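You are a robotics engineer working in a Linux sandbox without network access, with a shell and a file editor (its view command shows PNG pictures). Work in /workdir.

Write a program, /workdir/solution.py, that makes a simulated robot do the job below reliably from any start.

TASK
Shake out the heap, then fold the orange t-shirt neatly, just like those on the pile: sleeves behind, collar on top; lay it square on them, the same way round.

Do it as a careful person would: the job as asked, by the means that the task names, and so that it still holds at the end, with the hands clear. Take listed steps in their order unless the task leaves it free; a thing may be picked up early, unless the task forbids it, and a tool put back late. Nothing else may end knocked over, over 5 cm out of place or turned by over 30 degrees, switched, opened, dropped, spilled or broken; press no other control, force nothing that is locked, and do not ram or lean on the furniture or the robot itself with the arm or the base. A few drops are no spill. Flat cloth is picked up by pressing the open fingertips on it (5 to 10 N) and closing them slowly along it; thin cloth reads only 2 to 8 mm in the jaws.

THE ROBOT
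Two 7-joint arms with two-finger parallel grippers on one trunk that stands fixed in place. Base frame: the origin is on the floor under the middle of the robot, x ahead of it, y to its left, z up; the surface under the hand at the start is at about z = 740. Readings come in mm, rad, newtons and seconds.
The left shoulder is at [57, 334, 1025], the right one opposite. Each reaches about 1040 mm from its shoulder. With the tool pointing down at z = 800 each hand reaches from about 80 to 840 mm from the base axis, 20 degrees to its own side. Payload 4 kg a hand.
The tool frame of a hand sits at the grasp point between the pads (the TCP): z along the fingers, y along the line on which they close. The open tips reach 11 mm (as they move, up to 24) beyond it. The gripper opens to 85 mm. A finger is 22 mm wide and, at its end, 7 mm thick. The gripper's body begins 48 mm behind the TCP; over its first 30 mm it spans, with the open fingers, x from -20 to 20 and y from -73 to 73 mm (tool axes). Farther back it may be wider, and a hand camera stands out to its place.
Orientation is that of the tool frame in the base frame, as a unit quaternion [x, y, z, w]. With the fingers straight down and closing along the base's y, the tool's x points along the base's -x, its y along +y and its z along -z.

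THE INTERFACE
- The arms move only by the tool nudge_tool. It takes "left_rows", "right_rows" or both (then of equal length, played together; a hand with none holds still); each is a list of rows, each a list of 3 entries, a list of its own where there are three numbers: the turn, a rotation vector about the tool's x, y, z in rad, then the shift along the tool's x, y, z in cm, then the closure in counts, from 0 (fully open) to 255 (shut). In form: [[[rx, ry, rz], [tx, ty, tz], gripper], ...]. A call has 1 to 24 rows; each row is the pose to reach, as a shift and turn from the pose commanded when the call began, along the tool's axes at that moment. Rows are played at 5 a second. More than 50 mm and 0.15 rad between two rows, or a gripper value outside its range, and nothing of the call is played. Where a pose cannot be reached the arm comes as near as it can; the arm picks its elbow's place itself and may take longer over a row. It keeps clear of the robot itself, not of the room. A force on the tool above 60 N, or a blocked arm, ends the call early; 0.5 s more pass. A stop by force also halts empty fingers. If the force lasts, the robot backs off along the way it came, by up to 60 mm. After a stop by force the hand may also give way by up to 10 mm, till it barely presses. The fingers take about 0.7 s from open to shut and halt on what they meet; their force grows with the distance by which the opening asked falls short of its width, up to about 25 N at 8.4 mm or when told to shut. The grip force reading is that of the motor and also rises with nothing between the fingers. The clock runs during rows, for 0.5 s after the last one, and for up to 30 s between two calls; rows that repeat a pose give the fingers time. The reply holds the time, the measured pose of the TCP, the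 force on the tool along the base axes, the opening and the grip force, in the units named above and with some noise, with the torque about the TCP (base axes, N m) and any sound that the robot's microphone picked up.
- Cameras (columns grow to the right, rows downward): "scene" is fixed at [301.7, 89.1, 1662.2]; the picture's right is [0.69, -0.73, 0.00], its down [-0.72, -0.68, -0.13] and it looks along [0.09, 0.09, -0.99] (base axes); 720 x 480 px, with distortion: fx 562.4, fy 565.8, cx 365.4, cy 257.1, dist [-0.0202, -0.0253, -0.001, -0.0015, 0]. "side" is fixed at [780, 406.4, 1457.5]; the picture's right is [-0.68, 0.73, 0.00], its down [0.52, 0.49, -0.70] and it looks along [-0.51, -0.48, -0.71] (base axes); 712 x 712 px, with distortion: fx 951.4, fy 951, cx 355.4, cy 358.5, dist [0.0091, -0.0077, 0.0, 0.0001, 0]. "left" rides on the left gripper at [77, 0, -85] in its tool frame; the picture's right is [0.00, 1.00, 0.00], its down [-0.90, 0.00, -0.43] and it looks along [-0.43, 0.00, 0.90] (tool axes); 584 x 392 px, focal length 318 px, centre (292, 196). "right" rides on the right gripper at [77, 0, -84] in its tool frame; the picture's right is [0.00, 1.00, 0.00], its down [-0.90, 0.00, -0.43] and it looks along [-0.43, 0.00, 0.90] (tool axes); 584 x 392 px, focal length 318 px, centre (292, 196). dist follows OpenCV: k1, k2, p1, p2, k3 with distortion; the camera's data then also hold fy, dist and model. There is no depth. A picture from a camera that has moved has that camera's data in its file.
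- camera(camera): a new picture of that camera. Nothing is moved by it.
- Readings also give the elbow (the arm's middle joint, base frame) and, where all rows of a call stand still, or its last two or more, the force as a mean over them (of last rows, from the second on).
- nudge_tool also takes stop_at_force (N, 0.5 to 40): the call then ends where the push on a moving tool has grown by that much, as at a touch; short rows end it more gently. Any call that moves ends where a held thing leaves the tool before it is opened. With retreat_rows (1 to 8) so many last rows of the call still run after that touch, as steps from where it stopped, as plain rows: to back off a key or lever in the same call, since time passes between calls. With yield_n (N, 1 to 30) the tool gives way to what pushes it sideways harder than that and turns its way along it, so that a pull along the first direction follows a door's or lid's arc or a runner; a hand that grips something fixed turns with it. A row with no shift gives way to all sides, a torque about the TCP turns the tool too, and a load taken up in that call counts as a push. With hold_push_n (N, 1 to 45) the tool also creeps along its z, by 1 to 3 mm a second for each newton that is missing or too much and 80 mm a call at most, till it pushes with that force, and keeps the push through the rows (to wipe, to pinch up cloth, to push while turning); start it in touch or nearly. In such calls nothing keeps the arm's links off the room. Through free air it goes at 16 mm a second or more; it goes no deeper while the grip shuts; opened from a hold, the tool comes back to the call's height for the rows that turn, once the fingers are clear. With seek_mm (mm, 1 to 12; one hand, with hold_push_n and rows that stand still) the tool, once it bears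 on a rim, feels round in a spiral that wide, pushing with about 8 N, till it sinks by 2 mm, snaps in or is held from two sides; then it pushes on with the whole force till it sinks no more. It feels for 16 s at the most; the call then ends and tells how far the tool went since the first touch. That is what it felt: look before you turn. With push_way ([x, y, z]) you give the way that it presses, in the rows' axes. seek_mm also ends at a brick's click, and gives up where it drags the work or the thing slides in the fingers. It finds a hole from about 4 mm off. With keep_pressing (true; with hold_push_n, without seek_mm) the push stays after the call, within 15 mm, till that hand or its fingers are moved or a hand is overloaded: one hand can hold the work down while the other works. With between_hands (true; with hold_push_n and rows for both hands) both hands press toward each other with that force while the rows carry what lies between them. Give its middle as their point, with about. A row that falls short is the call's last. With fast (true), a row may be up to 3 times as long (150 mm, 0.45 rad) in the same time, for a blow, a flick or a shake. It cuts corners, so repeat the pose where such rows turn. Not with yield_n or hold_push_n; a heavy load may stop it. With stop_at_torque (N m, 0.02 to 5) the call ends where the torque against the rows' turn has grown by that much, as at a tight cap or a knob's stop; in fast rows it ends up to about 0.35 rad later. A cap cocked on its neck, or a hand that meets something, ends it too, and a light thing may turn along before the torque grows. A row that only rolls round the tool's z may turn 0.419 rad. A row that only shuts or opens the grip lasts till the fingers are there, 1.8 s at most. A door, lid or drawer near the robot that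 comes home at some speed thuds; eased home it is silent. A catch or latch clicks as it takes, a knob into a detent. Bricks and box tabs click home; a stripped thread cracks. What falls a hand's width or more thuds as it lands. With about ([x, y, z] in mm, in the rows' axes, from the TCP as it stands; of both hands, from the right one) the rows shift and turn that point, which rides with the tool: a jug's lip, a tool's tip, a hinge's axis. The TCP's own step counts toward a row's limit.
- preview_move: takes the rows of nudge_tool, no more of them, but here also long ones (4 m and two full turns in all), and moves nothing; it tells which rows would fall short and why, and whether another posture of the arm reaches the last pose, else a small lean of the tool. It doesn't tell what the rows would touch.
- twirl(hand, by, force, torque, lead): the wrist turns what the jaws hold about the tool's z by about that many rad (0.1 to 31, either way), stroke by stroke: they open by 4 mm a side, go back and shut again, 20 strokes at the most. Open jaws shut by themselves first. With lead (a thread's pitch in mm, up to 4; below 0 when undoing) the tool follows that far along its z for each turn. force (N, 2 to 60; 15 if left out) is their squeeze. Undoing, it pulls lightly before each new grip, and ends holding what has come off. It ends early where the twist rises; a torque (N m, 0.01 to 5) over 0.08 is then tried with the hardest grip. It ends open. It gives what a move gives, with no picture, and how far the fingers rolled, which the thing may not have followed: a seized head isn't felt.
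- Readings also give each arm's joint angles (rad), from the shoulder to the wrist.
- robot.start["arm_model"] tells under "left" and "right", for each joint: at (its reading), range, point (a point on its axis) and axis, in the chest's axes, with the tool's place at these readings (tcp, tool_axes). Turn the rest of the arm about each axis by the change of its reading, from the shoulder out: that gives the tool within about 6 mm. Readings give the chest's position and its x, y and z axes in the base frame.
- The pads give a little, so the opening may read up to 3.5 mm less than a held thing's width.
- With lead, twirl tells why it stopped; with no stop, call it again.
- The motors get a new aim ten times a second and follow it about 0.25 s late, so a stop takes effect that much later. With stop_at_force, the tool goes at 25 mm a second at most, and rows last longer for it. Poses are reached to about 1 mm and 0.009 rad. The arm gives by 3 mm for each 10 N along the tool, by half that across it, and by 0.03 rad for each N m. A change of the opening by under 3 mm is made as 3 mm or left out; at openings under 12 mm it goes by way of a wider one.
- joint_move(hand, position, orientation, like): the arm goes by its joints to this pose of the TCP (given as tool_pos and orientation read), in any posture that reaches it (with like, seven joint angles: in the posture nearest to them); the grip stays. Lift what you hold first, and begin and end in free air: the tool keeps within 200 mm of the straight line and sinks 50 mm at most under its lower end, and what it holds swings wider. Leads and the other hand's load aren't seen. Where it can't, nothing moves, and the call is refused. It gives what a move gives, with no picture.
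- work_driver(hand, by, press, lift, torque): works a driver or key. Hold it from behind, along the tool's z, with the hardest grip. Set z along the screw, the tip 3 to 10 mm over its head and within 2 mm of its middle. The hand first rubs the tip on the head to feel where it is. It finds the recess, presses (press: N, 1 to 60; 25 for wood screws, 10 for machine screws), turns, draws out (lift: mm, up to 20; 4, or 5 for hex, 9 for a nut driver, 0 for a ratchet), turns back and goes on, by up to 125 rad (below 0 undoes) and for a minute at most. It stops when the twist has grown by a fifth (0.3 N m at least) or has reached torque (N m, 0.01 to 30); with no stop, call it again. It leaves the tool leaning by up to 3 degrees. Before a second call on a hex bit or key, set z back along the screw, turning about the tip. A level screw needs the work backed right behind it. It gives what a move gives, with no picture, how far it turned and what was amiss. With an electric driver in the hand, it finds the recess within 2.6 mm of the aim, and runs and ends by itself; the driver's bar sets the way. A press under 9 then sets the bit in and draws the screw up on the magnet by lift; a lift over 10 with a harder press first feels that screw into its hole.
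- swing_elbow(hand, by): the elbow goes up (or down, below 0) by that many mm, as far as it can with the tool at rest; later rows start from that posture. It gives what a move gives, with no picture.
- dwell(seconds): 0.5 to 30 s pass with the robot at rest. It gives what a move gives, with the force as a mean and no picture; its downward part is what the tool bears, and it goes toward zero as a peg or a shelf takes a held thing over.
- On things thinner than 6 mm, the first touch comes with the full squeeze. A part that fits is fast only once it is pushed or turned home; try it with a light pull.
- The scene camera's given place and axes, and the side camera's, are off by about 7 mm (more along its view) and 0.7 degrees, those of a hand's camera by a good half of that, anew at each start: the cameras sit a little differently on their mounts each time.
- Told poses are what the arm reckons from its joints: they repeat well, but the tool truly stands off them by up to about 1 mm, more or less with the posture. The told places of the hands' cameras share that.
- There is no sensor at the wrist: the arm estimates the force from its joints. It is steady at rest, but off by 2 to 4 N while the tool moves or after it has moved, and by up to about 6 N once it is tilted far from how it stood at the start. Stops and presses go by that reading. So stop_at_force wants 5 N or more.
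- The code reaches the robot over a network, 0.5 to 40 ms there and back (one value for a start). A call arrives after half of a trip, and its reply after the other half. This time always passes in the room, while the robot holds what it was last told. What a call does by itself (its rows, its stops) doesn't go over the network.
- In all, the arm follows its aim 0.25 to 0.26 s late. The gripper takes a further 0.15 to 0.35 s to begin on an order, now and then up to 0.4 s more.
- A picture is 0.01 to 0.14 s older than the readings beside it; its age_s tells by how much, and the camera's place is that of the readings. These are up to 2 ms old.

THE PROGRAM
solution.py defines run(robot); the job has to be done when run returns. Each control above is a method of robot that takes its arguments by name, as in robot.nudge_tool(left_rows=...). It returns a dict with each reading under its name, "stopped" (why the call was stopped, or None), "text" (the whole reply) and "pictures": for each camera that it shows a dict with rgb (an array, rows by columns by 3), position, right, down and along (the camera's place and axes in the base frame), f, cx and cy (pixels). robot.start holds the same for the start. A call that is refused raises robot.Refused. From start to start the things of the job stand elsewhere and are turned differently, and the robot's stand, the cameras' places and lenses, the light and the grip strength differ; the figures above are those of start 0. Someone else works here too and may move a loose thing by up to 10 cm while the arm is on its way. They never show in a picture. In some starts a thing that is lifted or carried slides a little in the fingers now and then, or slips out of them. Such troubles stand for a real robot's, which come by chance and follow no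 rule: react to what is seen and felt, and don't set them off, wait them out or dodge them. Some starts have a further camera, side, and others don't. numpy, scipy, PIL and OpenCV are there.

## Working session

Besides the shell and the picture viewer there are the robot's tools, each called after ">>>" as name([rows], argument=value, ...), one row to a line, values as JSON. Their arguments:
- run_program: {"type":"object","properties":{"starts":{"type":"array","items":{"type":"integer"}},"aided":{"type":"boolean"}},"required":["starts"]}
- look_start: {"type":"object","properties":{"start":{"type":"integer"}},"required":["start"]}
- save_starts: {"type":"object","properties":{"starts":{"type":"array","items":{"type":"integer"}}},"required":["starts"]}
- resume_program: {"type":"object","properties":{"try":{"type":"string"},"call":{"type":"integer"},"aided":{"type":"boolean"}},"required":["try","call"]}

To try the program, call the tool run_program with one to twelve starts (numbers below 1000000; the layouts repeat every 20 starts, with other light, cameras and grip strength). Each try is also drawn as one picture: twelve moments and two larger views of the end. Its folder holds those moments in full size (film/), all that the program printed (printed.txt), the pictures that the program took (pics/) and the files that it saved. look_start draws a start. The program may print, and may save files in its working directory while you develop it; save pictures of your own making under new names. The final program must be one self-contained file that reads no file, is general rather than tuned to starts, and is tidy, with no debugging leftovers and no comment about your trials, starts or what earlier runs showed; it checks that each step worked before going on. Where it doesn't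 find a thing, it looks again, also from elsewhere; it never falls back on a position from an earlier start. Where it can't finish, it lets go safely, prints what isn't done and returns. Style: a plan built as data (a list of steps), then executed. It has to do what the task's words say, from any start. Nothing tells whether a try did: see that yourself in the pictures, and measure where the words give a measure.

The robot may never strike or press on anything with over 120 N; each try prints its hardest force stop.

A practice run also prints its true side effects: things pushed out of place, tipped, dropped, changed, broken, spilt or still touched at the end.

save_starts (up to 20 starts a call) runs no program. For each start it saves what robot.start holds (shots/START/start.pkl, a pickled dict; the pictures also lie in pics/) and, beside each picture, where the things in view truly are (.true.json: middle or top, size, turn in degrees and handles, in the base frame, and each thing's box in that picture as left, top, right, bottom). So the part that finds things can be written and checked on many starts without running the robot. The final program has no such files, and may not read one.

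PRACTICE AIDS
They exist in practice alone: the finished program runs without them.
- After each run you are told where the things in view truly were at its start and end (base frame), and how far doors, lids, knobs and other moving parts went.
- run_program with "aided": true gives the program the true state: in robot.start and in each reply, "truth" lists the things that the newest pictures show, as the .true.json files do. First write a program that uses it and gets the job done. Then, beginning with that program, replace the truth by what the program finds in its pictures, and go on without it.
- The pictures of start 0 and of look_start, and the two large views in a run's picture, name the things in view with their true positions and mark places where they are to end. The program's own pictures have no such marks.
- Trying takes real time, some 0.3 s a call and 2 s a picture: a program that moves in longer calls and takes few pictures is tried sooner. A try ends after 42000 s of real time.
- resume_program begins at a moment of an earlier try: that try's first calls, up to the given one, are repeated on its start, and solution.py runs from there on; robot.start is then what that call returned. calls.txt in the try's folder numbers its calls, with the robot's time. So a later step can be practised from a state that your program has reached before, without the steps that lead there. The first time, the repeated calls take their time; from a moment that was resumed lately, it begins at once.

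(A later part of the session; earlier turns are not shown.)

```bash
cd /workdir && grep -E "RES|press|carry" runs/056_start221/log.txt | head -40; cat dev/z1.py; cat dev/mkl.sh; cat dev/mk.sh; wc -l src/*.py
```

```text
RES 0 [-7. -1.] 7.1 [-21. -12. -24.  -6. -24. -23.]
[ 16] press t 358.2 l p[ 379  429 1080] F[0.2, 0.2, -1.8] w85.2 r p[ 710 -330  806] F[-3.1, 0.0, 1.5] w75.3
[ 29] carry t 359.5 l p[ 378  429 1080] F[0.2, 0.2, -1.8] w85.2 r p[ 716 -330  805] F[-3.6, 2.6, 2.1] w75.3
RES h6 [-6. -2.] 6.7 [-20. -11. -24.  -8. -24. -25.]
[ 13] press t 370.1 l p[ 378  429 1080] F[1.4, -0.9, -1.5] w85.2 r p[ 711 -331  805] F[-3.2, 0.1, 2.7] w75.6
[ 27] carry t 371.4 l p[ 378  429 1080] F[1.4, -0.9, -1.5] w85.2 r p[ 716 -330  804] F[-6.6, 2.6, 6.1] w76.5
RES h4 [-5. -4.] 5.8 [-19. -13. -23.  -8. -24. -25.]
def _run(robot):
    F,sight=restore(robot,'055_start221','pat'); A=F.arms
    def look(tag):
        s=F.see_packet(PILE_HEIGHT+10); print('RES',tag,local(F.pile,F.frame).round(),round(np.degrees(wrap(F.frame[2]-F.pile[2])),1),np.round(list(packet_flaws(*s,F.frame).values())))
        shot(A,'right',tag,np.r_[F.pile[:2],805],160)
    look('0')
    for h in (6,4):
        way=np.linspace(F.frame,np.r_[F.pile[:2],F.frame[2]+wrap(F.pile[2]-F.frame[2])],5)
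        F.push(*cheapest([give_to_one(push_track(way,0,PILE_HEIGHT+h,ACROSS),4,F.chart)],'square'))
        look(f'h{h}')
#!/bin/sh
cd /workdir; cat src/[a-y]_*.py dev/dbg.py dev/lab.py dev/z2.py dev/$1.py > solution.py; python -c "import ast;ast.parse(open('solution.py').read())"
#!/bin/sh
cd /workdir; cat src/[a-y]_*.py dev/dbg.py dev/$1.py > solution.py; python -c "import ast;ast.parse(open('solution.py').read())"
  142 src/a_geo.py
  123 src/b_arms.py
  188 src/c_see.py
  126 src/d_plan.py
  135 src/e_do.py
  202 src/f_shape.py
  112 src/g_eyes.py
  218 src/h_tracks.py
  299 src/i_steps.py
   55 src/j_run.py
 1600 total
```

```bash
cd /workdir && cat dev/sh.py; ls runs/056_start221 runs/056_start221/pics; python dev/sh.py 3
```

```text
import sys,glob,cv2; sys.path.insert(0,'/workdir/dev')
from util import tile
ds=sorted(glob.glob('/workdir/runs/[0-9]*'))[-int(sys.argv[2]) if len(sys.argv)>2 else -1:]; print(ds)
cv2.imwrite('/workdir/view/a.png',tile([cv2.imread(f) for d in ds for f in sorted(glob.glob(d+'/shot*.png'))],int(sys.argv[1])))
runs/056_start221:
calls.txt
film
film.png
log.txt
pics
printed.txt
shot00.png
shot01.png
shot02.png
solution.py
state.pkl
views2.pkl

runs/056_start221/pics:
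161_right.json
161_right.png
162_right.json
162_right.png
163_right.json
163_right.png
172_right.json
172_right.png
173_right.json
173_right.png
180_right.json
180_right.png
181_right.json
181_right.png
['/workdir/runs/056_start221']
```

View /workdir/view/a.png

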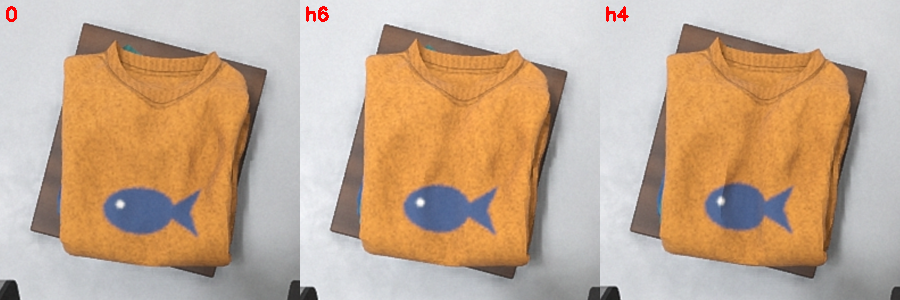

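```bash
cd /workdir && cat src/a_geo.py src/b_arms.py src/c_see.py
```

```text
import bisect
from collections import namedtuple
from contextlib import contextmanager, suppress

import cv2
import numpy as np
from scipy import ndimage
from scipy.optimize import least_squares
from scipy.spatial.transform import Rotation
from scipy.stats import theilslopes

# ---------------------------------------------------------------- geometry
# A hand's pose is [x, y, z, yaw, lean_x, lean_y, opening]: the place of the
# fingertips, the bearing of the camera's side and the lean of the fingers away
# from straight down. The jaws close across the yaw.

TABLE = 740.0
HANDS = ("left", "right")
SIDE = {"left": 1, "right": -1}
OTHER = {"left": "right", "right": "left"}
SHOULDER = {hand: np.array([60.0, 330.0 * SIDE[hand], 1025.0]) for hand in HANDS}
UPPER_ARM, FOREARM, WRIST = 420.8, 314.3, 309.4
JOINT_LIMITS = np.array([3.05, 2.2, 3.05, 2.53, 3.05, 2.04, 3.05])
OPEN = 85.0
ACROSS = np.pi / 2
UP = np.array([0.0, 0.0, 1.0])


def norm(v):
    return np.linalg.norm(v, axis=-1)


def unit(v):
    return v / np.maximum(norm(v), 1e-9)[..., None]


def heading(angle):
    return np.stack([np.cos(angle), np.sin(angle)], -1)


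def bearing(v):
    return np.arctan2(v[..., 1], v[..., 0])


def wrap(angle):
    return (angle + np.pi) % (2 * np.pi) - np.pi


def lattice(*axes):
    return np.stack(np.meshgrid(*axes), -1).reshape(-1, len(axes))


def place(frame, points):
    """Points given as (along, to the left of) a frame [x, y, angle], in base coordinates."""
    frame, points = np.asarray(frame, float), np.asarray(points, float)
    return (frame[..., :2] + points[..., :1] * heading(frame[..., 2])
            + points[..., 1:2] * heading(frame[..., 2] + np.pi / 2))


def local(frame, points):
    """The inverse of place."""
    return place([0, 0, -frame[2]], np.asarray(points, float)[..., :2] - frame[:2])


def facing_back(frame, along):
    """The frame that stands this far along another and points the other way."""
    return np.r_[place(frame, (along, 0)), frame[2] + np.pi]


def turn(axis, angle):
    """Rotation matrices about the y (1) or z (2) axis."""
    i, j = (axis + 1) % 3, (axis + 2) % 3
    matrix = np.zeros(np.shape(angle) + (3, 3))
    matrix[..., axis, axis] = 1
    matrix[..., i, i] = matrix[..., j, j] = np.cos(angle)
    matrix[..., j, i] = np.sin(angle)
    matrix[..., i, j] = -matrix[..., j, i]
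    return matrix


def tool_axes(pose):
    way = bearing(pose[..., 4:6])
    return (turn(2, way) @ turn(1, -norm(pose[..., 4:6])) @ turn(2, pose[..., 3] - way)) * [1, -1, -1]


def tip_length(opening):
    """How far the fingertips reach beyond the TCP."""
    return 24.3 - 57.15 * (1 - np.sqrt(1 - ((opening / 2 - 5) / 57.15) ** 2))


def tcp_of(pose):
    return pose[..., :3] - tool_axes(pose)[..., 2] * tip_length(pose[..., 6:7])


def posture(hand, pose, swivel):
    """Joint angles, elbow and spare reach at these poses, the elbow swung out by swivel."""
    axes, shoulder, side = tool_axes(pose), SHOULDER[hand], SIDE[hand]
    wrist = tcp_of(pose) - WRIST * axes[..., 2]
    span, line = norm(wrist - shoulder), unit(wrist - shoulder)
    above = unit(UP - line * line[..., 2:])
    swivel = np.asarray(swivel, float)[..., None]
    bend = above * np.cos(swivel) + side * np.cross(above, line) * np.sin(swivel)
    cosine = np.clip((UPPER_ARM**2 + span**2 - FOREARM**2) / (2 * UPPER_ARM * span), -1, 1)[..., None]
    upper = line * cosine + bend * np.sqrt(1 - cosine**2)
    elbow = shoulder + UPPER_ARM * upper
    angles, link = [], np.eye(3)
    for way in (upper, unit(wrist - elbow), axes[..., 2]):
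        way = np.einsum("...ji,...j->...i", link, way)
        angles += [bearing(way), np.arccos(np.clip(way[..., 2], -1, 1))]
        link = link @ turn(2, angles[-2]) @ turn(1, angles[-1])
    angles.append(bearing(np.einsum("...ji,...j->...i", link, -axes[..., 0])))
    joints = np.stack(angles, -1) * [-side, 1, side, 1, side, 1, side]
    backward = np.abs(joints[..., :1]) + np.abs(joints[..., 2:3]) > np.pi
    joints[..., :3] = np.where(backward, wrap(joints[..., :3] * [1, -1, 1] + [np.pi, 0, np.pi]), joints[..., :3])
    return joints, elbow, UPPER_ARM + FOREARM - span


def strain(joints, spare):
    """0 for an easy posture, 1 or more for one that is too near a limit."""
    room = (JOINT_LIMITS - np.abs(joints)).min(-1)
    return np.maximum(np.maximum((0.5 - room) / 0.35, (60 - spare) / 45), 0)


TOOL_BALLS = np.array([[0, 0, 5, 20], [0, 0, -30, 32], [0, 30, -65, 36], [0, -30, -65, 36],
                       [70, 0, -100, 36], [0, 0, -120, 48], [0, 0, -180, 50], [0, 0, -245, 50]], float)
BALL_RADII = np.r_[TOOL_BALLS[:, 3], np.full(9, 55.0), np.full(3, 62.0)]


def arm_balls(hand, tcp, axes, elbow):
    """The middles of the balls that enclose an arm, from the fingers to the foot."""
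    shoulder, wrist = SHOULDER[hand], tcp - WRIST * axes[..., 2]
    balls = [tcp + axes @ ball[:3] for ball in TOOL_BALLS]
    balls += [wrist + (elbow - wrist) * part for part in (0, 0.25, 0.5, 0.75)]
    balls += [elbow + (shoulder - elbow) * part for part in (0, 0.2, 0.4, 0.6, 0.8)]
    balls += [shoulder - UP * drop for drop in (0, 70, 140)]
    return np.stack(np.broadcast_arrays(*balls), -2)


def arm_gap(left, right):
    """The free distance between two arms' balls."""
    squares = (left**2).sum(-1)[..., None] + (right**2).sum(-1)[..., None, :] - 2 * left @ np.swapaxes(right, -1, -2)
    return (np.sqrt(np.maximum(squares, 0)) - BALL_RADII[:, None] - BALL_RADII).min((-1, -2))


# ------------------------------------------------------------------ motion

class Setback(Exception):
    """A step did not go as it should, and may be tried again."""


class Untidy(Setback):
    """The shirt does not lie as it should by now, and has to be laid flat again."""


def parked(hand):
    return np.array([380, 430 * SIDE[hand], 1080, 0, 0.3, 0, OPEN])


class Arms:
    """Moves the two hands and keeps their last readings."""

    def __init__(self, robot):
        self.robot, self.reading = robot, robot.start
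        self.opening = dict.fromkeys(HANDS, OPEN)

    def read(self, hand, name):
        return np.array(self.reading[f"{hand}_{name}"], float)

    def axes(self, hand):
        return Rotation.from_quat(self.read(hand, "orientation")).as_matrix()

    def balls(self, hand):
        return arm_balls(hand, self.read(hand, "tool_pos"), self.axes(hand), self.read(hand, "elbow"))

    def pose(self, hand, near_yaw=0.0):
        axes, opening = self.axes(hand), self.opening[hand]
        lean = unit(axes[:2, 2]) * np.arccos(np.clip(-axes[2, 2], -1, 1))
        upright = Rotation.from_rotvec([-lean[1], lean[0], 0]).apply(axes[:, 0])
        tip = self.read(hand, "tool_pos") + axes[:, 2] * tip_length(opening)
        return np.r_[tip, near_yaw + wrap(bearing(upright) - near_yaw), lean, opening]

    def rows(self, hand, poses):
        tcp, axes = self.read(hand, "tool_pos"), self.axes(hand)
        turns = Rotation.from_matrix(axes.T @ tool_axes(poses)).as_rotvec()
        shifts = (tcp_of(poses) - tcp) @ axes / 10
        closures = np.round(255 * (1 - poses[:, 6] / OPEN))
        return [[a.tolist(), b.tolist(), int(c)] for a, b, c in zip(turns, shifts, closures)]

    def move(self, paths, fast=False, **stops):
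        """Takes each hand through its poses, the hands in step. Tells why it stopped, if it did."""
        paths = {hand: np.atleast_2d(path) for hand, path in paths.items()}
        paths = {hand: np.vstack([self.pose(hand, path[0, 3]), path]) for hand, path in paths.items()}
        counts = 1
        for path in paths.values():
            steps = np.diff(path, axis=0)
            turning = np.hypot(np.abs(steps[:, 3]) + 0.3 * norm(steps[:, 4:6]), norm(steps[:, 4:6]))
            needed = np.maximum(norm(np.diff(tcp_of(path), axis=0)) / 44, turning / 0.13) / (3 if fast else 1)
            counts = np.maximum(counts, np.ceil(needed).astype(int))
        marks = np.concatenate([leg + np.arange(1, n + 1) / n for leg, n in enumerate(counts)])
        for first in range(0, len(marks), 24):
            poses = {hand: np.stack([np.interp(marks[first:first + 24], np.arange(len(path)), column)
                                     for column in path.T], -1) for hand, path in paths.items()}
            try:
                self.reading = self.robot.nudge_tool(
                    fast=fast, **stops, **{f"{hand}_rows": self.rows(hand, part) for hand, part in poses.items()})
            except self.robot.Refused as refusal:
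                return f"refused: {refusal}"
            self.opening.update({hand: part[-1, 6] for hand, part in poses.items()})
            if self.reading["stopped"]:
                return self.reading["stopped"]
            if any(self.miss(hand, part[-1]) > 90 for hand, part in poses.items()):
                return "a hand fell short"
        return None

    def miss(self, hand, pose):
        """How far a hand is from a pose, a turn of 0.01 rad counting as 1 mm."""
        off = Rotation.from_matrix(self.axes(hand).T @ tool_axes(pose)).magnitude()
        return norm(self.read(hand, "tool_pos") - tcp_of(pose)) + 100 * off

    def way_is_clear(self, hand, pose):
        """Whether the straight way to a pose keeps off the other arm."""
        poses = np.linspace(self.pose(hand, pose[3]), pose, 16)
        elbows = posture(hand, poses, 0.4)[1]
        elbows += np.linspace(self.read(hand, "elbow") - elbows[0], 0, len(poses))
        gaps = arm_gap(arm_balls(hand, tcp_of(poses), tool_axes(poses), elbows), self.balls(OTHER[hand]))
        return gaps.min() > min(gaps[0], gaps[-1], 30) - 8

    def go_straight(self, hand, pose, swivel):
        roll = posture(hand, pose, swivel)[0][6] - self.read(hand, "joint angles")[6]
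        if abs(roll) < 2.0 and self.way_is_clear(hand, pose):
            self.move({hand: [pose, pose]}, fast=True)

    def go_by_joints(self, hand, pose, swivel):
        with suppress(self.robot.Refused):
            self.reading = self.robot.joint_move(
                hand=hand, position=tcp_of(pose).tolist(), like=posture(hand, pose, swivel)[0].tolist(),
                orientation=Rotation.from_matrix(tool_axes(pose)).as_quat().tolist())

    def travel(self, hand, pose, swivel=0.4, slack=60):
        """Takes an empty hand through free air to a pose, if it can with its elbow within slack of its place."""
        joints, elbow, _ = posture(hand, pose, swivel)

        def usable():
            return self.miss(hand, pose) < 25 and np.abs(self.read(hand, "joint angles")[[0, 2]]).sum() < 3.8

        def there():
            return (usable() and self.miss(hand, pose) < 8 and norm(self.read(hand, "elbow") - elbow) < slack
                    and np.abs(self.read(hand, "joint angles") - joints).max() < slack / 40)

        for enough, go, goal in ((there, self.go_straight, pose), (there, self.go_by_joints, pose),
                                 (usable, self.go_straight, parked(hand)), (usable, self.go_by_joints, parked(hand)),
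                                 (usable, self.go_by_joints, pose), (usable, self.go_straight, pose)):
            if enough():
                break
            go(hand, goal, swivel)
        if self.miss(hand, pose) > 25:
            raise Setback(f"the {hand} arm found no way")
        if self.opening[hand] != pose[6]:
            self.move({hand: pose})

    def park(self, hand):
        """Takes a hand out of the way; the other one goes first if it bars the way there."""
        if not self.way_is_clear(hand, parked(hand)) and self.way_is_clear(OTHER[hand], parked(OTHER[hand])):
            self.travel(OTHER[hand], parked(OTHER[hand]), slack=400)
        self.travel(hand, parked(hand), slack=400)


# ------------------------------------------------------------------ seeing
# Pictures are redrawn from above on one grid that covers the robot's reach.

CELL = 2.0
GRID = np.stack(np.meshgrid(np.arange(-400, 1300, CELL), np.arange(-1400, 1400, CELL), indexing="ij"), -1)
CAMERA_ON_TOOL = np.array([77.0, 0.0, -85.0])
CAMERA_TILT = 0.445


def finger_boxes(opening):
    """The corners of boxes around the pads and knuckles, in tool axes."""
    half, tip = opening / 2, tip_length(opening)
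    return [np.array([[x, side * y, z] for x in xs for y in ys for z in zs])
            for side in (-1, 1)
            for xs, ys, zs in (((-13, 13), (half - 2, half + 12), (tip - 41, tip + 2)),
                               ((-20, 20), (half - 4, 76), (-60, tip - 39)))]


def project(picture, points):
    """The pixels at which a picture shows these points; far outside it for those it cannot show."""
    offset = points - picture["position"]
    depth = np.maximum(offset @ picture["along"], 1.0)
    x, y = offset @ picture["right"] / depth, offset @ picture["down"] / depth
    if "dist" in picture:
        k1, k2, p1, p2, k3 = picture["dist"]
        r2 = np.minimum(x * x + y * y, 1.2)
        gain = 1 + r2 * (k1 + r2 * (k2 + r2 * k3))
        x, y = (x * gain + 2 * p1 * x * y + p2 * (r2 + 2 * x * x),
                y * gain + 2 * p2 * x * y + p1 * (r2 + 2 * y * y))
    pixels = np.stack([picture["f"] * x + picture["cx"], picture.get("fy", picture["f"]) * y + picture["cy"]], -1)
    return np.clip(pixels, -9999, 9999)


def white_balanced(rgb, neutral):
    """A picture rid of its colour cast, told by its greys: the pixels tinted much like these neutral ones."""
    shade = np.log(cv2.blur(rgb, (5, 5)) + 8.0)
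    tints = shade - shade.mean(-1, keepdims=True)
    cast = np.median(tints[neutral], axis=0) if neutral.any() else np.zeros(3)
    tints = tints[rgb.max(-1) < 250][::7]
    for _ in range(4):
        cast = np.median(np.vstack([cast, tints[norm(tints - cast) < 0.09]]), axis=0)
    return np.minimum(rgb * np.exp(cast.max() - cast), 255).astype(np.uint8)


class View:
    """A picture in true colours, with the parts that the robot itself hides marked."""

    def __init__(self, picture, arms, camera):
        self.picture = {key: np.asarray(value) for key, value in picture.items()}
        self.axes = np.array([picture["right"], picture["down"]])
        self.clear = np.ones(self.picture["rgb"].shape[:2], np.uint8)
        for hand in HANDS:
            balls = list(zip(arms.balls(hand), BALL_RADII))
            if hand == camera:
                balls = balls[len(TOOL_BALLS) + 1:]
                for box in finger_boxes(arms.opening[hand]):
                    self.hide(arms.read(hand, "tool_pos") + box @ arms.axes(hand).T)
            else:
                balls.append((arms.read(hand, "tool_pos") - 15 * arms.axes(hand)[:, 2], 62))
            ring = heading(np.arange(12) * np.pi / 6) @ self.axes
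            for middle, radius in balls:
                if (middle - self.picture["position"]) @ self.picture["along"] > radius:
                    self.hide(middle + ring * radius * 1.3)
        self.picture["rgb"] = white_balanced(self.picture["rgb"], self.clear == 0)

    def slips(self):
        """How what it shows on the table shifts as the camera shifts to its right and down."""
        along = self.picture["along"]
        return (self.axes - self.axes[:, 2:] * along / along[2])[:, :2].T

    def correct(self, shift):
        self.picture["position"] = self.picture["position"] + shift @ self.axes

    def hide(self, points):
        cv2.fillConvexPoly(self.clear, cv2.convexHull(project(self.picture, points).astype(np.int32)), 0)

    def overhead(self, height=3.0, points=GRID):
        """The colours of these points at a height over the table, and which of them are in view."""
        points = np.concatenate([points, np.full(points.shape[:-1] + (1,), TABLE + height)], -1)
        pixels = project(self.picture, points).astype(np.float32)
        colours = cv2.remap(self.picture["rgb"], pixels, None, cv2.INTER_LINEAR, borderMode=cv2.BORDER_REPLICATE)
        seen = cv2.remap(self.clear, pixels, None, cv2.INTER_NEAREST) > 0
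        return colours.astype(np.float32) + 2, seen


def is_orange(colours):
    """Where its red is overexposed, orange shows paler and more yellow."""
    red, green, blue = np.moveaxis(colours, -1, 0)
    palest, yellowest = np.interp(red, (225, 255), (0.5, 0.62)), np.interp(red, (245, 255), (0.86, 0.99))
    return (blue < palest * red) & (green < yellowest * red) & (green > 0.45 * red) & (green > 1.2 * blue) & (red > 30)


def is_blue(colours):
    red, green, blue = np.moveaxis(colours, -1, 0)
    return (blue > 1.3 * red) & (blue > 1.18 * green)


def is_teal(colours):
    red, green, blue = np.moveaxis(colours, -1, 0)
    return (red < 0.78 * green) & (blue < 1.15 * green) & (blue > 0.75 * green) & (green > 30)


def disc(radius):
    size = 2 * int(round(radius / CELL)) + 1
    return cv2.getStructuringElement(cv2.MORPH_ELLIPSE, (size, size))


def morph(mask, kind, radius):
    return cv2.morphologyEx(mask.astype(np.uint8), kind, disc(radius)) > 0


def largest(mask, least=0.0):
    """The largest connected part of a mask, its holes filled; None if it is under least mm²."""
    labels, count = ndimage.label(mask)
    sizes = np.bincount(labels.ravel(), minlength=2)[1:] * CELL**2
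    return ndimage.binary_fill_holes(labels == 1 + sizes.argmax()) if count and sizes.max() >= least else None


def convex(mask):
    filled = np.zeros(mask.shape, np.uint8)
    return cv2.fillConvexPoly(filled, cv2.convexHull(cv2.findNonZero(mask.astype(np.uint8))), 1) > 0


def eye_pose(hand, target, height, roll=0.0):
    """A pose from which the hand's camera looks down on a place, its own fingers out of the way."""
    offset = target - SHOULDER[hand][:2]
    way, out = bearing(offset), np.clip(norm(offset) - 0.15 * height, 400, 520 if roll else 620)
    lean = (CAMERA_TILT - 0.15) * heading(way + roll) + np.arctan2(norm(offset) - out, height) * heading(way)
    pose = np.r_[SHOULDER[hand][:2] + out * heading(way), TABLE + height, way + roll, lean, OPEN]
    pose[:3] += tool_axes(pose) @ (UP * tip_length(OPEN) - CAMERA_ON_TOOL)
    return pose


def sort_surfaces(colours, seen, known):
    """The bare table in a view (even, grey and joined to what is known of it), and how coloured and light all is."""
    shade = cv2.GaussianBlur(np.log(colours + 10), (0, 0), 1.0)
    even = seen & (np.hypot(*np.gradient(shade, CELL, axis=(0, 1))).max(-1) < 0.014)
    tint = shade - shade.mean(-1, keepdims=True)
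    sample = tint[even & known & (colours.max(-1) < 250)]
    colouring = np.minimum(norm(tint), norm(tint - (np.median(sample, axis=0) if len(sample) else 0)))
    labels, count = ndimage.label(morph(even & (colouring < 0.08), cv2.MORPH_OPEN, 10))
    shares = np.bincount(labels[known], minlength=count + 1)
    shares[0] = 0
    belongs = (shares >= max(shares.max(), 1)) | (shares > 0.6 * np.bincount(labels.ravel()))
    table = morph(morph(belongs[labels], cv2.MORPH_CLOSE, 10), cv2.MORPH_DILATE, 4)
    lightness = shade.mean(-1)
    return table, colouring, lightness - (np.median(lightness[table]) if table.any() else 0)


def clearance(mask):
    """For each cell, how far it lies inside the mask; below 0 outside it."""
    inside, outside = (cv2.distanceTransform(m.astype(np.uint8), cv2.DIST_L2, 5) for m in (mask, ~mask))
    return np.clip((inside - outside) * CELL, -500, 500)


def sample(field, points):
    index = np.round((points[..., :2] - GRID[0, 0]) / CELL).astype(int)
    return field[np.clip(index[..., 0], 0, field.shape[0] - 1), np.clip(index[..., 1], 0, field.shape[1] - 1)]


class Chart:
    """Where the table is free and where other things stand; the newest view of a thing counts."""

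    def __init__(self):
        self.votes = np.zeros(GRID.shape[:2], int)
        self.coloured = np.zeros(GRID.shape[:2], bool)
        self.dark = np.zeros(GRID.shape[:2], bool)
        self.to_things = self.to_edge = self.room = None

    def update(self, view, shirt):
        colours, seen = view.overhead(0.0)
        around = morph(shirt, cv2.MORPH_DILATE, 80)
        cloth = ndimage.binary_fill_holes(morph(is_orange(colours), cv2.MORPH_OPEN, 6))
        seen &= ~(morph(cloth | shirt, cv2.MORPH_DILATE, 16) & around)
        known = self.votes > 0 if self.votes.any() else around
        table, colouring, lightness = sort_surfaces(colours, seen, known)
        judged = morph(seen, cv2.MORPH_ERODE, 10)
        self.votes += judged * np.where(table, 1, -1)
        self.coloured = np.where(judged, ~table & (colouring > 0.16), self.coloured)
        self.dark = np.where(judged, ~table & (lightness < -0.55), self.dark)
        bare = largest(morph(self.votes > 0, cv2.MORPH_OPEN, 16))
        top = np.zeros_like(seen) if bare is None else convex(bare)
        things = morph(self.coloured | (self.dark & top), cv2.MORPH_OPEN, 8)
        self.to_things = clearance(~ndimage.binary_fill_holes(morph(things, cv2.MORPH_CLOSE, 40)))
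        self.to_edge = clearance(top)
        self.room = np.minimum(self.to_edge, self.to_things)
```

```bash
cd /workdir && cat src/d_plan.py src/e_do.py src/f_shape.py
```

```text
# ---------------------------------------------------------------- planning
# A track is what one hand's fingertips have to do: rows of
# [x, y, height over the table, bearing of the pinched ridge, opening, grounded, tilt].
# The tilt leans the fingers across the ridge, toward its left. Where a row is grounded,
# any further lean has to leave both fingertips on the table. A track that pinches
# begins with two rows: the open fingers set down, and the same fingers shut.
# As an edge is turned over, the tilt goes to LANDING_TILT and any twist is mirrored;
# the lean along the ridge had best stay as it is, or one end of the edge goes slack.
# The last row of a track is where the fingers go once they have let go.

WRIST_TO_TIP = WRIST + 24
EASY_SPAN = 680.0
THING_HEIGHT = 85.0
LANDING_TILT = -0.35
NO_WAY = 100.0


def lean_needed(hand, track, way):
    """The least lean toward a bearing that brings the wrist within easy reach."""
    offset, rise = track[..., :2] - SHOULDER[hand][:2], TABLE + track[..., 2] - SHOULDER[hand][2]
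    ahead = np.maximum((offset * heading(way)).sum(-1), 1.0)
    excess = (norm(offset)**2 + rise**2 + WRIST_TO_TIP**2 - EASY_SPAN**2) / (2 * WRIST_TO_TIP)
    lean = np.arcsin(np.clip(excess / np.hypot(ahead, rise), -1, 1)) + np.arctan2(rise, ahead)
    return np.clip(np.maximum(lean, (track[..., 2] - 220) / 450), -1, np.where(track[..., 2] < 120, 1.12, 1.5))


def way_to_reach(hand, points):
    """The bearing toward which a hand best leans: away from its shoulder, and round the other arm's foot."""
    across = np.clip((-SIDE[hand] * points[..., 1] - 100) / 200, 0, 1)
    return bearing(points - SHOULDER[hand][:2]) - SIDE[hand] * across * np.clip((370 - points[..., 0]) / 480, 0, 0.5)


def follow(hand, track, twist, slant, upright):
    """The poses for a track: the hand twisted off the ridge, slanted toward its camera, perhaps upright aloft."""
    turned_over = (1 - track[..., 5]) * track[..., 6] / LANDING_TILT
    yaw = track[..., 3] + twist - turned_over * wrap(2 * twist)
    way = np.where(track[..., 5] > 0, yaw, way_to_reach(hand, track[..., :2]))
    tilt = (track[..., 6] * np.maximum(1 - upright, track[..., 5]))[..., None] * heading(track[..., 3] + ACROSS)
    lean = tilt + np.asarray(slant)[..., None] * heading(yaw)
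    lean += np.maximum(lean_needed(hand, track, way) - (lean * heading(way)).sum(-1), 0)[..., None] * heading(way)
    height = TABLE + track[..., 2] + 10 * np.sin(norm(lean)) + track[..., 4] / 2 * np.abs(track[..., 6] * np.cos(twist))
    return np.stack(np.broadcast_arrays(track[..., 0], track[..., 1], height, yaw,
                                        lean[..., 0], lean[..., 1], track[..., 4]), -1)


STYLES = np.array([(twist, slant, upright, swivel) for twist in np.arange(-12, 12) * np.pi / 12
                   for slant in (0, -0.3, 0.3, 0.5) for upright in (0, 1) for swivel in (0.45, 0.0, 0.9)])


def styles_for(hand, track, fussiness, chart):
    """The ways for one hand to follow a track, the best first: their costs, styles and arm balls."""
    turns_over = track[-2, 6] != 0
    styles = STYLES if turns_over else STYLES[STYLES[:, 2] == 0]
    twist, slant, upright, swivel = styles.T[..., None]
    poses = follow(hand, track, twist, slant, upright)
    joints, elbows, spare = posture(hand, poses, swivel)
    balls = arm_balls(hand, tcp_of(poses), tool_axes(poses), elbows)
    worst = strain(joints, spare).max(-1)
    swing = np.abs(np.diff(joints[..., 4:], axis=1)).max((1, 2))
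    lean, pitch = norm(poses[..., 4:6]), (poses[..., 4:6] * heading(poses[..., 3])).sum(-1)
    wringing = 6 * (pitch[:, -2] - pitch[:, 1])**2 + 30 * np.sin(twist[:, 0])**4 + 1.5 * lean[:, -2]**6
    low = balls[..., 2] - BALL_RADII - TABLE
    crowding = np.minimum(BALL_RADII - sample(chart.to_things, balls), THING_HEIGHT - low).max((1, 2))
    fingertips = place(poses[:, :1, [0, 1, 3]], lattice([-11, 11], [-1, 1]) * [1, track[0, 4] / 2 + 7])
    finger_room = sample(chart.to_things, fingertips).min(-1) if track[0, 2] < 20 else np.inf
    cost = (fussiness * np.sin(twist[:, 0])**2 + 0.3 * np.abs(slant[:, 0]) + 0.8 * upright[:, 0]
            + 0.2 * np.abs(swivel[:, 0] - 0.45) + 2 * worst**2 + 0.1 * np.abs(joints[..., 6]).max(-1)
            + (lean * track[:, 5]).max(-1)**4 + wringing * turns_over
            + (np.maximum(crowding, 0) / 25)**2 + np.maximum(12 - finger_room, 0) / 8
            + NO_WAY * ((worst > 1) | (swing > 2) | (low[..., 2:].min((1, 2)) < 0) | (finger_room < 0)))
    best = np.argsort(cost)[:(cost < NO_WAY).sum()]
    return cost[best], styles[best], balls[best]


def nearness_cost(balls, other_balls):
    gaps = arm_gap(balls, other_balls).min(-1)
    return (np.maximum(50 - gaps, 0) / 30)**2 + NO_WAY * (gaps < 10)


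def share_out(tracks, fussiness, chart, orders=(HANDS, HANDS[::-1])):
    """Gives two tracks to the hands. Returns the cost and, by hand, its track and style."""
    best = NO_WAY, None
    for order in orders:
        given = dict(zip(order, tracks))
        if any((norm(track[:, :2] - SHOULDER[hand][:2]) > 1060).any() for hand, track in given.items()):
            continue
        (left_costs, left_styles, left_balls), (right_costs, right_styles, right_balls) = (
            styles_for(hand, given[hand], fussiness, chart) for hand in HANDS)
        sums = left_costs[:, None] + right_costs
        ranking = np.argsort(sums, axis=None)[:2400]
        for first in range(0, len(ranking), 60):
            i, j = np.unravel_index(ranking[first:first + 60], sums.shape)
            if sums[i[0], j[0]] > best[0] - 0.1:
                break
            costs = sums[i, j] + nearness_cost(left_balls[i], right_balls[j])
            k = costs.argmin()
            if costs[k] < best[0]:
                best = costs[k], {"left": (given["left"], left_styles[i[k]]),
                                  "right": (given["right"], right_styles[j[k]])}
    return best


def give_to_one(track, fussiness, chart):
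    """Gives a track to the hand that follows it best while the other one is parked. Returns the cost and the job."""
    best = NO_WAY, None
    for hand, other in OTHER.items():
        costs, styles, balls = (part[:40] for part in styles_for(hand, track, fussiness, chart))
        rest = parked(other)
        costs += nearness_cost(balls, arm_balls(other, tcp_of(rest), tool_axes(rest), posture(other, rest, 0.4)[1]))
        if len(costs) and costs.min() < best[0]:
            best = costs.min(), {hand: (track, styles[costs.argmin()])}
    return best


def cost_of(option):
    return option[0]


def cheapest(options, purpose):
    """The option of least cost, without that cost; each begins with its cost and its job."""
    options = [option for option in options if option[1]]
    if not options:
        raise Setback(f"the arms have no way to {purpose}")
    return min(options, key=cost_of)[1:]


# ---------------------------------------------------------------- handling
# A job gives each working hand its track and the style in which it follows it.

HOVER = 110.0
EMPTY = 0.8


def poses_of(job, rows=slice(None)):
    return {hand: follow(hand, track[rows], *style[:3]) for hand, (track, style) in job.items()}


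def raised(pose, rise, opening=None):
    return np.r_[pose[:2], pose[2] + rise, pose[3:6], pose[6] if opening is None else opening]


def staging(job, room):
    """For each hand an easy pose near the one over the start of its track, the arms about this much room apart."""
    shifts, poses, costs, balls = lattice(*[np.arange(-120, 121, 40)] * 2), {}, [], []
    for hand, (track, (*style, swivel)) in job.items():
        poses[hand] = raised(follow(hand, track[0], *style), HOVER + 50) + np.pad(shifts, ((0, 0), (0, 5)))
        joints, elbows, spare = posture(hand, poses[hand], swivel)
        costs.append(2 * strain(joints, spare)**4 + norm(shifts) / 150)
        balls.append(arm_balls(hand, tcp_of(poses[hand]), tool_axes(poses[hand]), elbows))
    cost = costs[0]
    if len(job) == 2:
        cost = np.add.outer(*costs) + (np.maximum(room - arm_gap(balls[0][:, None], balls[1]), 0) / 50)**2
    return {hand: poses[hand][i] for hand, i in zip(job, np.unravel_index(cost.argmin(), cost.shape))}


def approach(arms, job):
    """Brings the hands near the starts of their tracks one by one, and from there over them together."""
    def stage(order, room):
        poses = staging(job, room)
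        for hand in order:
            if hand in job:
                arms.travel(hand, poses[hand], swivel=job[hand][1][3])
            else:
                arms.park(hand)

    order = sorted(HANDS, key=lambda hand: (hand in job, -arms.miss(hand, parked(hand))))
    try:
        stage(order, 140)
    except Setback:
        for hand in order[::-1]:
            arms.park(hand)
        stage(order[::-1], 220)
    arms.move({hand: raised(pose, HOVER) for hand, pose in poses_of(job, 0).items()})


def press(arms, job, deeper=0.0):
    """Sets the open fingertips down on the cloth."""
    starts = poses_of(job, 0)
    trouble = arms.move({hand: [raised(pose, rise) for rise in (30, 14, 3, -deeper)] for hand, pose in starts.items()})
    if trouble or any(arms.miss(hand, pose) > 30 or arms.pose(hand)[2] > pose[2] + 13 for hand, pose in starts.items()):
        raise Setback(f"the fingers did not get down on the cloth: {trouble or 'a hand fell short'}")


def pinch(arms, job):
    """Presses the fingertips on the cloth and closes them slowly along it; a hand that gets little presses harder."""
    for deeper, enough in ((0, 2.3), (2, 1.4), (3.5, EMPTY)):
        press(arms, job, deeper)
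        paths = {}
        for hand, (opened, shut) in poses_of(job, slice(2)).items():
            parts = np.r_[np.linspace(0, 1 - 13 / opened[6], 4)[1:], 1].repeat(3)
            paths[hand] = raised(opened, -deeper) + parts[:, None] * (shut - opened)
        if arms.move(paths) or any(arms.read(hand, "width") > 13 for hand in job):
            arms.move({hand: [raised(path[-1], 3 + deeper)] * 3 for hand, path in paths.items()})
        if any(arms.read(hand, "width") > 20 for hand in job):
            raise Setback("the fingers did not shut")
        job = {hand: work for hand, work in job.items() if arms.read(hand, "width") < enough}
        if not job:
            return
        arms.move({hand: [raised(paths[hand][-1], 20)] + [raised(pose, 30)] * 4
                   for hand, pose in poses_of(job, 0).items()})
    raise Setback("the fingers took no cloth")


def carry(arms, job, rows=slice(2, -1)):
    trouble = arms.move(poses_of(job, rows))
    if trouble:
        raise Setback(f"the cloth did not come along: {trouble}")


def stretch(arms, job, row, width):
    """Draws the hands apart at a row till the cloth is taut, or to a width, and widens the tracks to match."""
    tracks = [track for track, _ in job.values()]
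    across = tracks[0][row, :2] - tracks[1][row, :2]
    outward = [np.r_[side * unit(across) / 2, np.zeros(5)] for side in (1, -1)]
    gains = np.arange(0, max(width - norm(across), 1), 5.0)[:, None]
    arms.move({hand: follow(hand, track[row] + gains * way, *style[:3])
               for (hand, (track, style)), way in zip(job.items(), outward)}, stop_at_force=4.5)
    gain = norm(arms.pose("left")[:2] - arms.pose("right")[:2]) - norm(across) - 16
    for track, way in zip(tracks, outward):
        track[row:] += gain * way


def shake(arms, job, row, way):
    """Flaps what the hands hold to and fro along a bearing."""
    swing, dip = np.r_[45 * heading(way), np.zeros(5)], np.r_[0, 0, 25, np.zeros(4)]
    trouble = arms.move({hand: [pose + swing, pose + swing, pose - swing - dip, pose - swing - dip] * 2 + [pose] * 2
                         for hand, pose in poses_of(job, row).items()}, fast=True)
    if trouble:
        raise Setback(f"the shaking went wrong: {trouble}")


def put_down(arms, job):
    """After a mishap, lowers what is still held: back along the tracks if it has not come far, else onward."""
    hand, poses = next(iter(poses_of(job).items()))
    row = 1 + norm(poses[1:-1, :3] - arms.pose(hand)[:3]).argmin()
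    if any(arms.read(hand, "width") > EMPTY for hand in job):
        arms.move(poses_of(job, slice(row, 0, -1) if row <= 4 else slice(row, -1)), stop_at_force=20)


def let_go(arms, ends):
    """Opens the fingers a little, draws them off to these poses, opens them wide backward and lifts them."""
    paths = {}
    for hand, end in ends.items():
        pose = arms.pose(hand, end[3])
        sinking, wide = end[6] / 2 * abs(arms.axes(hand)[2, 1]), max(end[6], 58)
        back = np.r_[unit(pose[:2] - end[:2]) * (wide - end[6]) / 2, np.zeros(5)]
        paths[hand] = ([raised(pose, sinking + rise, end[6]) for rise in (1, 2, 3, 3)] + [end]
                       + [raised(end + back, rise, wide) for rise in (6, 10, 12, 14, HOVER)])
    if arms.move(paths):
        for hand, path in paths.items():
            arms.move({hand: path[-1]})


def withdraw(arms):
    """Opens and lifts any hand that is shut or low, wherever it is."""
    ends = {hand: raised(pose, 40, max(pose[6], 40)) for hand in HANDS
            if (pose := arms.pose(hand))[6] < 20 or pose[2] < TABLE + 100}
    if ends:
        let_go(arms, ends)


# ------------------------------------------------------------------ shapes
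# The shirt's frame stands on the middle of its hem and points to its collar.
# A folded shirt's frame stands on its middle and points to its collar too.

BODY_HALF, ARMPIT, SHIRT_LENGTH, PRINT_TO_TOP = 159.0, 255.0, 432.0, 177.0
FOLDED_HALF, FOLDED_LENGTH, PILE_HEIGHT = 94.0, 228.0, 54.0
SIZE_LIMIT, JUT_LIMIT, SETTLING = 25.0, 15.0, 8.0


def stroke(*corners):
    """Points every few mm along a line through these corners."""
    corners = np.array(corners, float)
    return np.vstack([np.linspace(a, b, int(norm(b - a) / 8) + 2)[:-1] for a, b in zip(corners, corners[1:])])


def both_sides(points):
    return np.vstack([points, points * [1, -1]])


HEM = both_sides(stroke((0, 0), (3, 130)))
FLANK = stroke((25, BODY_HALF), (ARMPIT - 25, BODY_HALF))
NECKLINE = both_sides(stroke((419, 0), (421, 25), (SHIRT_LENGTH, 50), (420, 60), (410, 85)))
SHOULDER_LINE = stroke((410, 85), (390, 135))
FOLDED = both_sides(stroke((-110, 0), (-108, 70), (-98, 85), (0, 90), (88, 91),
                           (98, 64), (110, 52), (101, 25), (100, 0)))
COLLAR_ARC = both_sides(stroke((42, 0), (47, 22), (62, 40), (80, 50)))


def fit_outline(mask, outline, guesses):
    """The frame that lays an outline best along a mask's edge, and how far off it lies on average."""
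    field = clearance(mask)

    def offsets(frame):
        index = (place(frame[..., None, :], outline) - GRID[0, 0]) / CELL
        return ndimage.map_coordinates(field, np.moveaxis(index, -1, 0), order=1, mode="nearest")

    def misfit(frame):
        return np.minimum(np.abs(offsets(frame)), 30).mean(-1)

    guesses = np.atleast_2d(guesses)
    fits = np.array([least_squares(offsets, guess, x_scale=[1, 1, 0.005], loss="cauchy", f_scale=5).x
                     for guess in guesses[np.argsort(misfit(guesses))[:6]]])
    return fits[misfit(fits).argmin()], misfit(fits).min()


def guesses_around(mask):
    """Frames at all angles on the middle of a mask."""
    return np.c_[np.tile(GRID[mask].mean(0), (72, 1)), np.arange(72) * np.pi / 36]


def extent(mask, frame, starts, way):
    """How far a mask reaches from each of these places of a frame, in a direction of that frame."""
    lengths = np.arange(-120, 320.0)
    points = np.array(starts, float)[..., None, :] + lengths[:, None] * way
    return np.where(sample(mask, place(frame, points)), lengths, lengths[0]).max(-1)


def edge(mask, frame, along, side):
    """How far out to a side a mask's edge lies, at these places along a frame."""
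    return extent(mask, frame, np.c_[along, np.zeros(len(along))], (0, side))


def midline(mask, frame, along):
    return (edge(mask, frame, along, 1) - edge(mask, frame, along, -1)) / 2


def tip_of(mask, point, depth):
    """The middle of what a mask has within some depth of a point on its edge."""
    cells = GRID[mask]
    return cells[norm(cells - point) < depth].mean(0)


def hull_of(mask):
    return GRID[tuple(cv2.convexHull(cv2.findNonZero(mask.astype(np.uint8)))[:, 0, ::-1].T)]


def corners_of(mask, count):
    """The corners that matter most to a mask's hull, in their order round it."""
    hull = hull_of(mask)
    while len(hull) > count:
        sides = np.stack([np.roll(hull, 1, axis=0) - hull, np.roll(hull, -1, axis=0) - hull], 1)
        hull = np.delete(hull, np.abs(np.linalg.det(sides)).argmin(), axis=0)
    return hull


def farthest_tips(mask):
    hull = hull_of(mask)
    spans = norm(hull[:, None] - hull)
    return [tip_of(mask, hull[i], 31) for i in np.unravel_index(spans.argmax(), spans.shape)]


def find_hem(mask):
    """The frame in which a mask ends like the lower part of a shirt, and its misfit."""
    field = ndimage.gaussian_filter(clearance(mask), 8)
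    inward = bearing(np.stack(np.gradient(field), -1))
    rim = mask & ~morph(mask, cv2.MORPH_ERODE, 2)
    guesses = np.c_[GRID[rim], inward[rim]][::3]
    return fit_outline(mask, np.vstack([HEM, both_sides(FLANK[FLANK[:, 0] < 170])]), guesses)


def end_corner(mask, frame, side, slope=1.0):
    """The corner on one side of the end that a frame points away from."""
    cells = local(frame, GRID[mask])
    cells = cells[cells[:, 0] < cells[:, 0].min() + 120]
    return place(frame, cells[(side * cells[:, 1] - slope * cells[:, 0]).argmax()])


def end_grips(mask, frame):
    """Where to pinch the left and right corners of the end that a frame points away from."""
    return [tip_of(mask, end_corner(mask, frame, side), 27) for side in (1, -1)]


def print_of(colours, mask):
    """The places where the blue print across the shirt's front shows; None if it does not."""
    printed = morph(morph(mask, cv2.MORPH_ERODE, 4) & is_blue(colours), cv2.MORPH_OPEN, 4)
    return GRID[printed] if printed.sum() * CELL**2 > 300 else None


def find_collar(colours, mask, frame):
    """How much darker than its surroundings the collar's arc is on a folded shirt, and how far it lies to the left."""
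    shade = np.log(colours.mean(-1) + 1)
    dip = cv2.GaussianBlur(shade, (0, 0), 4.0) - cv2.GaussianBlur(shade, (0, 0), 1.0)
    shifts = lattice(np.arange(-20, 21, 2.0), np.arange(-30, 31, 2.0))
    contrasts = sample(np.minimum(dip, 0.08) * mask, place(frame, COLLAR_ARC + shifts[:, None])).mean(-1)
    return contrasts.max(), shifts[(contrasts - 0.0005 * np.abs(shifts[:, 1])).argmax(), 1]


def find_pile(colours, mask):
    """The frame of the pile's top shirt, turned toward the end that shows the collar, and its misfit."""
    fit = fit_outline(mask, FOLDED, guesses_around(mask))
    fits = fit, fit_outline(mask, FOLDED, fit[0] + [0, 0, np.pi])
    return min(fits, key=lambda fit: fit[1] - 100 * find_collar(colours, mask, fit[0])[0])


def packet_edges(mask, frame):
    """How far a folded shirt's left side, fold and right side lie from its middle, at every 10 mm going round it."""
    along, across = np.arange(-90, 71, 10.0), np.arange(70, -71, -10.0)
    return [edge(mask, frame, along[::-1], 1), extent(mask, frame, np.c_[0 * across, across], (-1, 0)),
            edge(mask, frame, along, -1)]


def find_packet(colours, mask):
    """The frame of the folded shirt, turned away from the end with the print."""
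    guesses, printed = guesses_around(mask), print_of(colours, mask)
    if printed is None:
        raise Untidy("the front of the folded shirt does not show")
    to_collar = bearing(guesses[0, :2] - printed.mean(0))
    frame, _ = fit_outline(mask, FOLDED, guesses[np.cos(guesses[:, 2] - to_collar) > 0.7])
    for _ in range(2):
        frame[2] -= np.mean([theilslopes(distances)[0] / 10 for distances in packet_edges(mask, frame)])
        left, fold, right = map(np.median, packet_edges(mask, frame))
        frame[:2] = place(frame, ((local(frame, GRID[mask])[:, 0].max() - fold) / 2, (left - right) / 2))
    return frame


def packet_flaws(colours, mask, frame, settling=0.0):
    """By how many mm a folded shirt, which may yet settle, is beyond each limit; below 0 where it is within it."""
    length, width = np.ptp(local(frame, GRID[mask]), axis=0)
    left, _, right = edges = packet_edges(mask, frame)
    above_print, play = length / 2 - local(frame, print_of(colours, mask))[:, 0].mean(), SIZE_LIMIT + settling
    return {"is too long or too short": abs(length - FOLDED_LENGTH) - play,
            "is too wide": width + settling - 2 * FOLDED_HALF - SIZE_LIMIT,
            "is too narrow": 2 * FOLDED_HALF - np.median(left) - np.median(right) - play,
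            "has a part sticking out": max(distances.max() - np.median(distances) for distances in edges) - JUT_LIMIT,
            "has its collar end bunched up": PRINT_TO_TOP - above_print - play,
            "has its collar off the middle": abs(find_collar(colours, mask, frame)[1]) - play}


def find_shirt(mask, guess, creases):
    """The frame of the shirt lying flat with these known creases, its misfit, and the sides not yet folded in."""
    outline = [HEM[np.abs(HEM[:, 1]) < 60], NECKLINE[np.abs(NECKLINE[:, 1]) < 65], *creases]
    guesses = guess + lattice([-30, 0, 30], [-30, 0, 30], [-0.15, 0, 0.15])
    widths = {side: np.median(edge(mask, guess, np.arange(150, 251, 10), side)) for side in (1, -1)}
    open_sides = sorted(widths, key=widths.get)[np.digitize(sum(widths.values()), [283, 215]):]
    for side in open_sides:
        outline += [part * [1, side] for part in (HEM[HEM[:, 1] > 70], FLANK, SHOULDER_LINE)]
    return *fit_outline(mask, np.vstack(outline), guesses), open_sides


def is_tucked_under(mask, frame):
    """Whether the open shirt's two shoulders differ in shape, or a sleeve shows too little of itself."""
    left, right = (extent(mask, frame, lattice([300], side * np.arange(45, 136, 10)), (1, 0)) for side in (1, -1))
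    return np.ptp(left - right) > 17 or any(edge(mask, frame, [330], side)[0] < BODY_HALF + 22 for side in (1, -1))


def strip_axis(mask, frame):
    """The frame that runs along the middle of the strip, which is the shirt with both sides folded in."""
    ends = [np.median(midline(mask, frame, middle + np.arange(-50, 51, 10))) for middle in (90, 330)]
    slope, left = np.polyfit((90, 330), ends, 1)
    return np.r_[place(frame, (0, left)), frame[2] + np.arctan(slope)]


def strip_flaws(mask, frame):
    """By how many mm the strip is beyond each limit; below 0 where it is within it."""
    along, axis = np.arange(10, 391, 10), strip_axis(mask, frame)
    halves = np.array([edge(mask, axis, along, side) for side in (1, -1)])
    shoulders = np.median(halves[:, along > 220])
    return {"is too wide or too narrow": abs(2 * shoulders + SETTLING / 2 - 2 * FOLDED_HALF) - SIZE_LIMIT,
            "has a part sticking out": halves.max() - shoulders - JUT_LIMIT - 2,
            "has its collar off the middle": abs(local(axis, place(frame, (390, 0)))[1]) - SIZE_LIMIT + 2}
```

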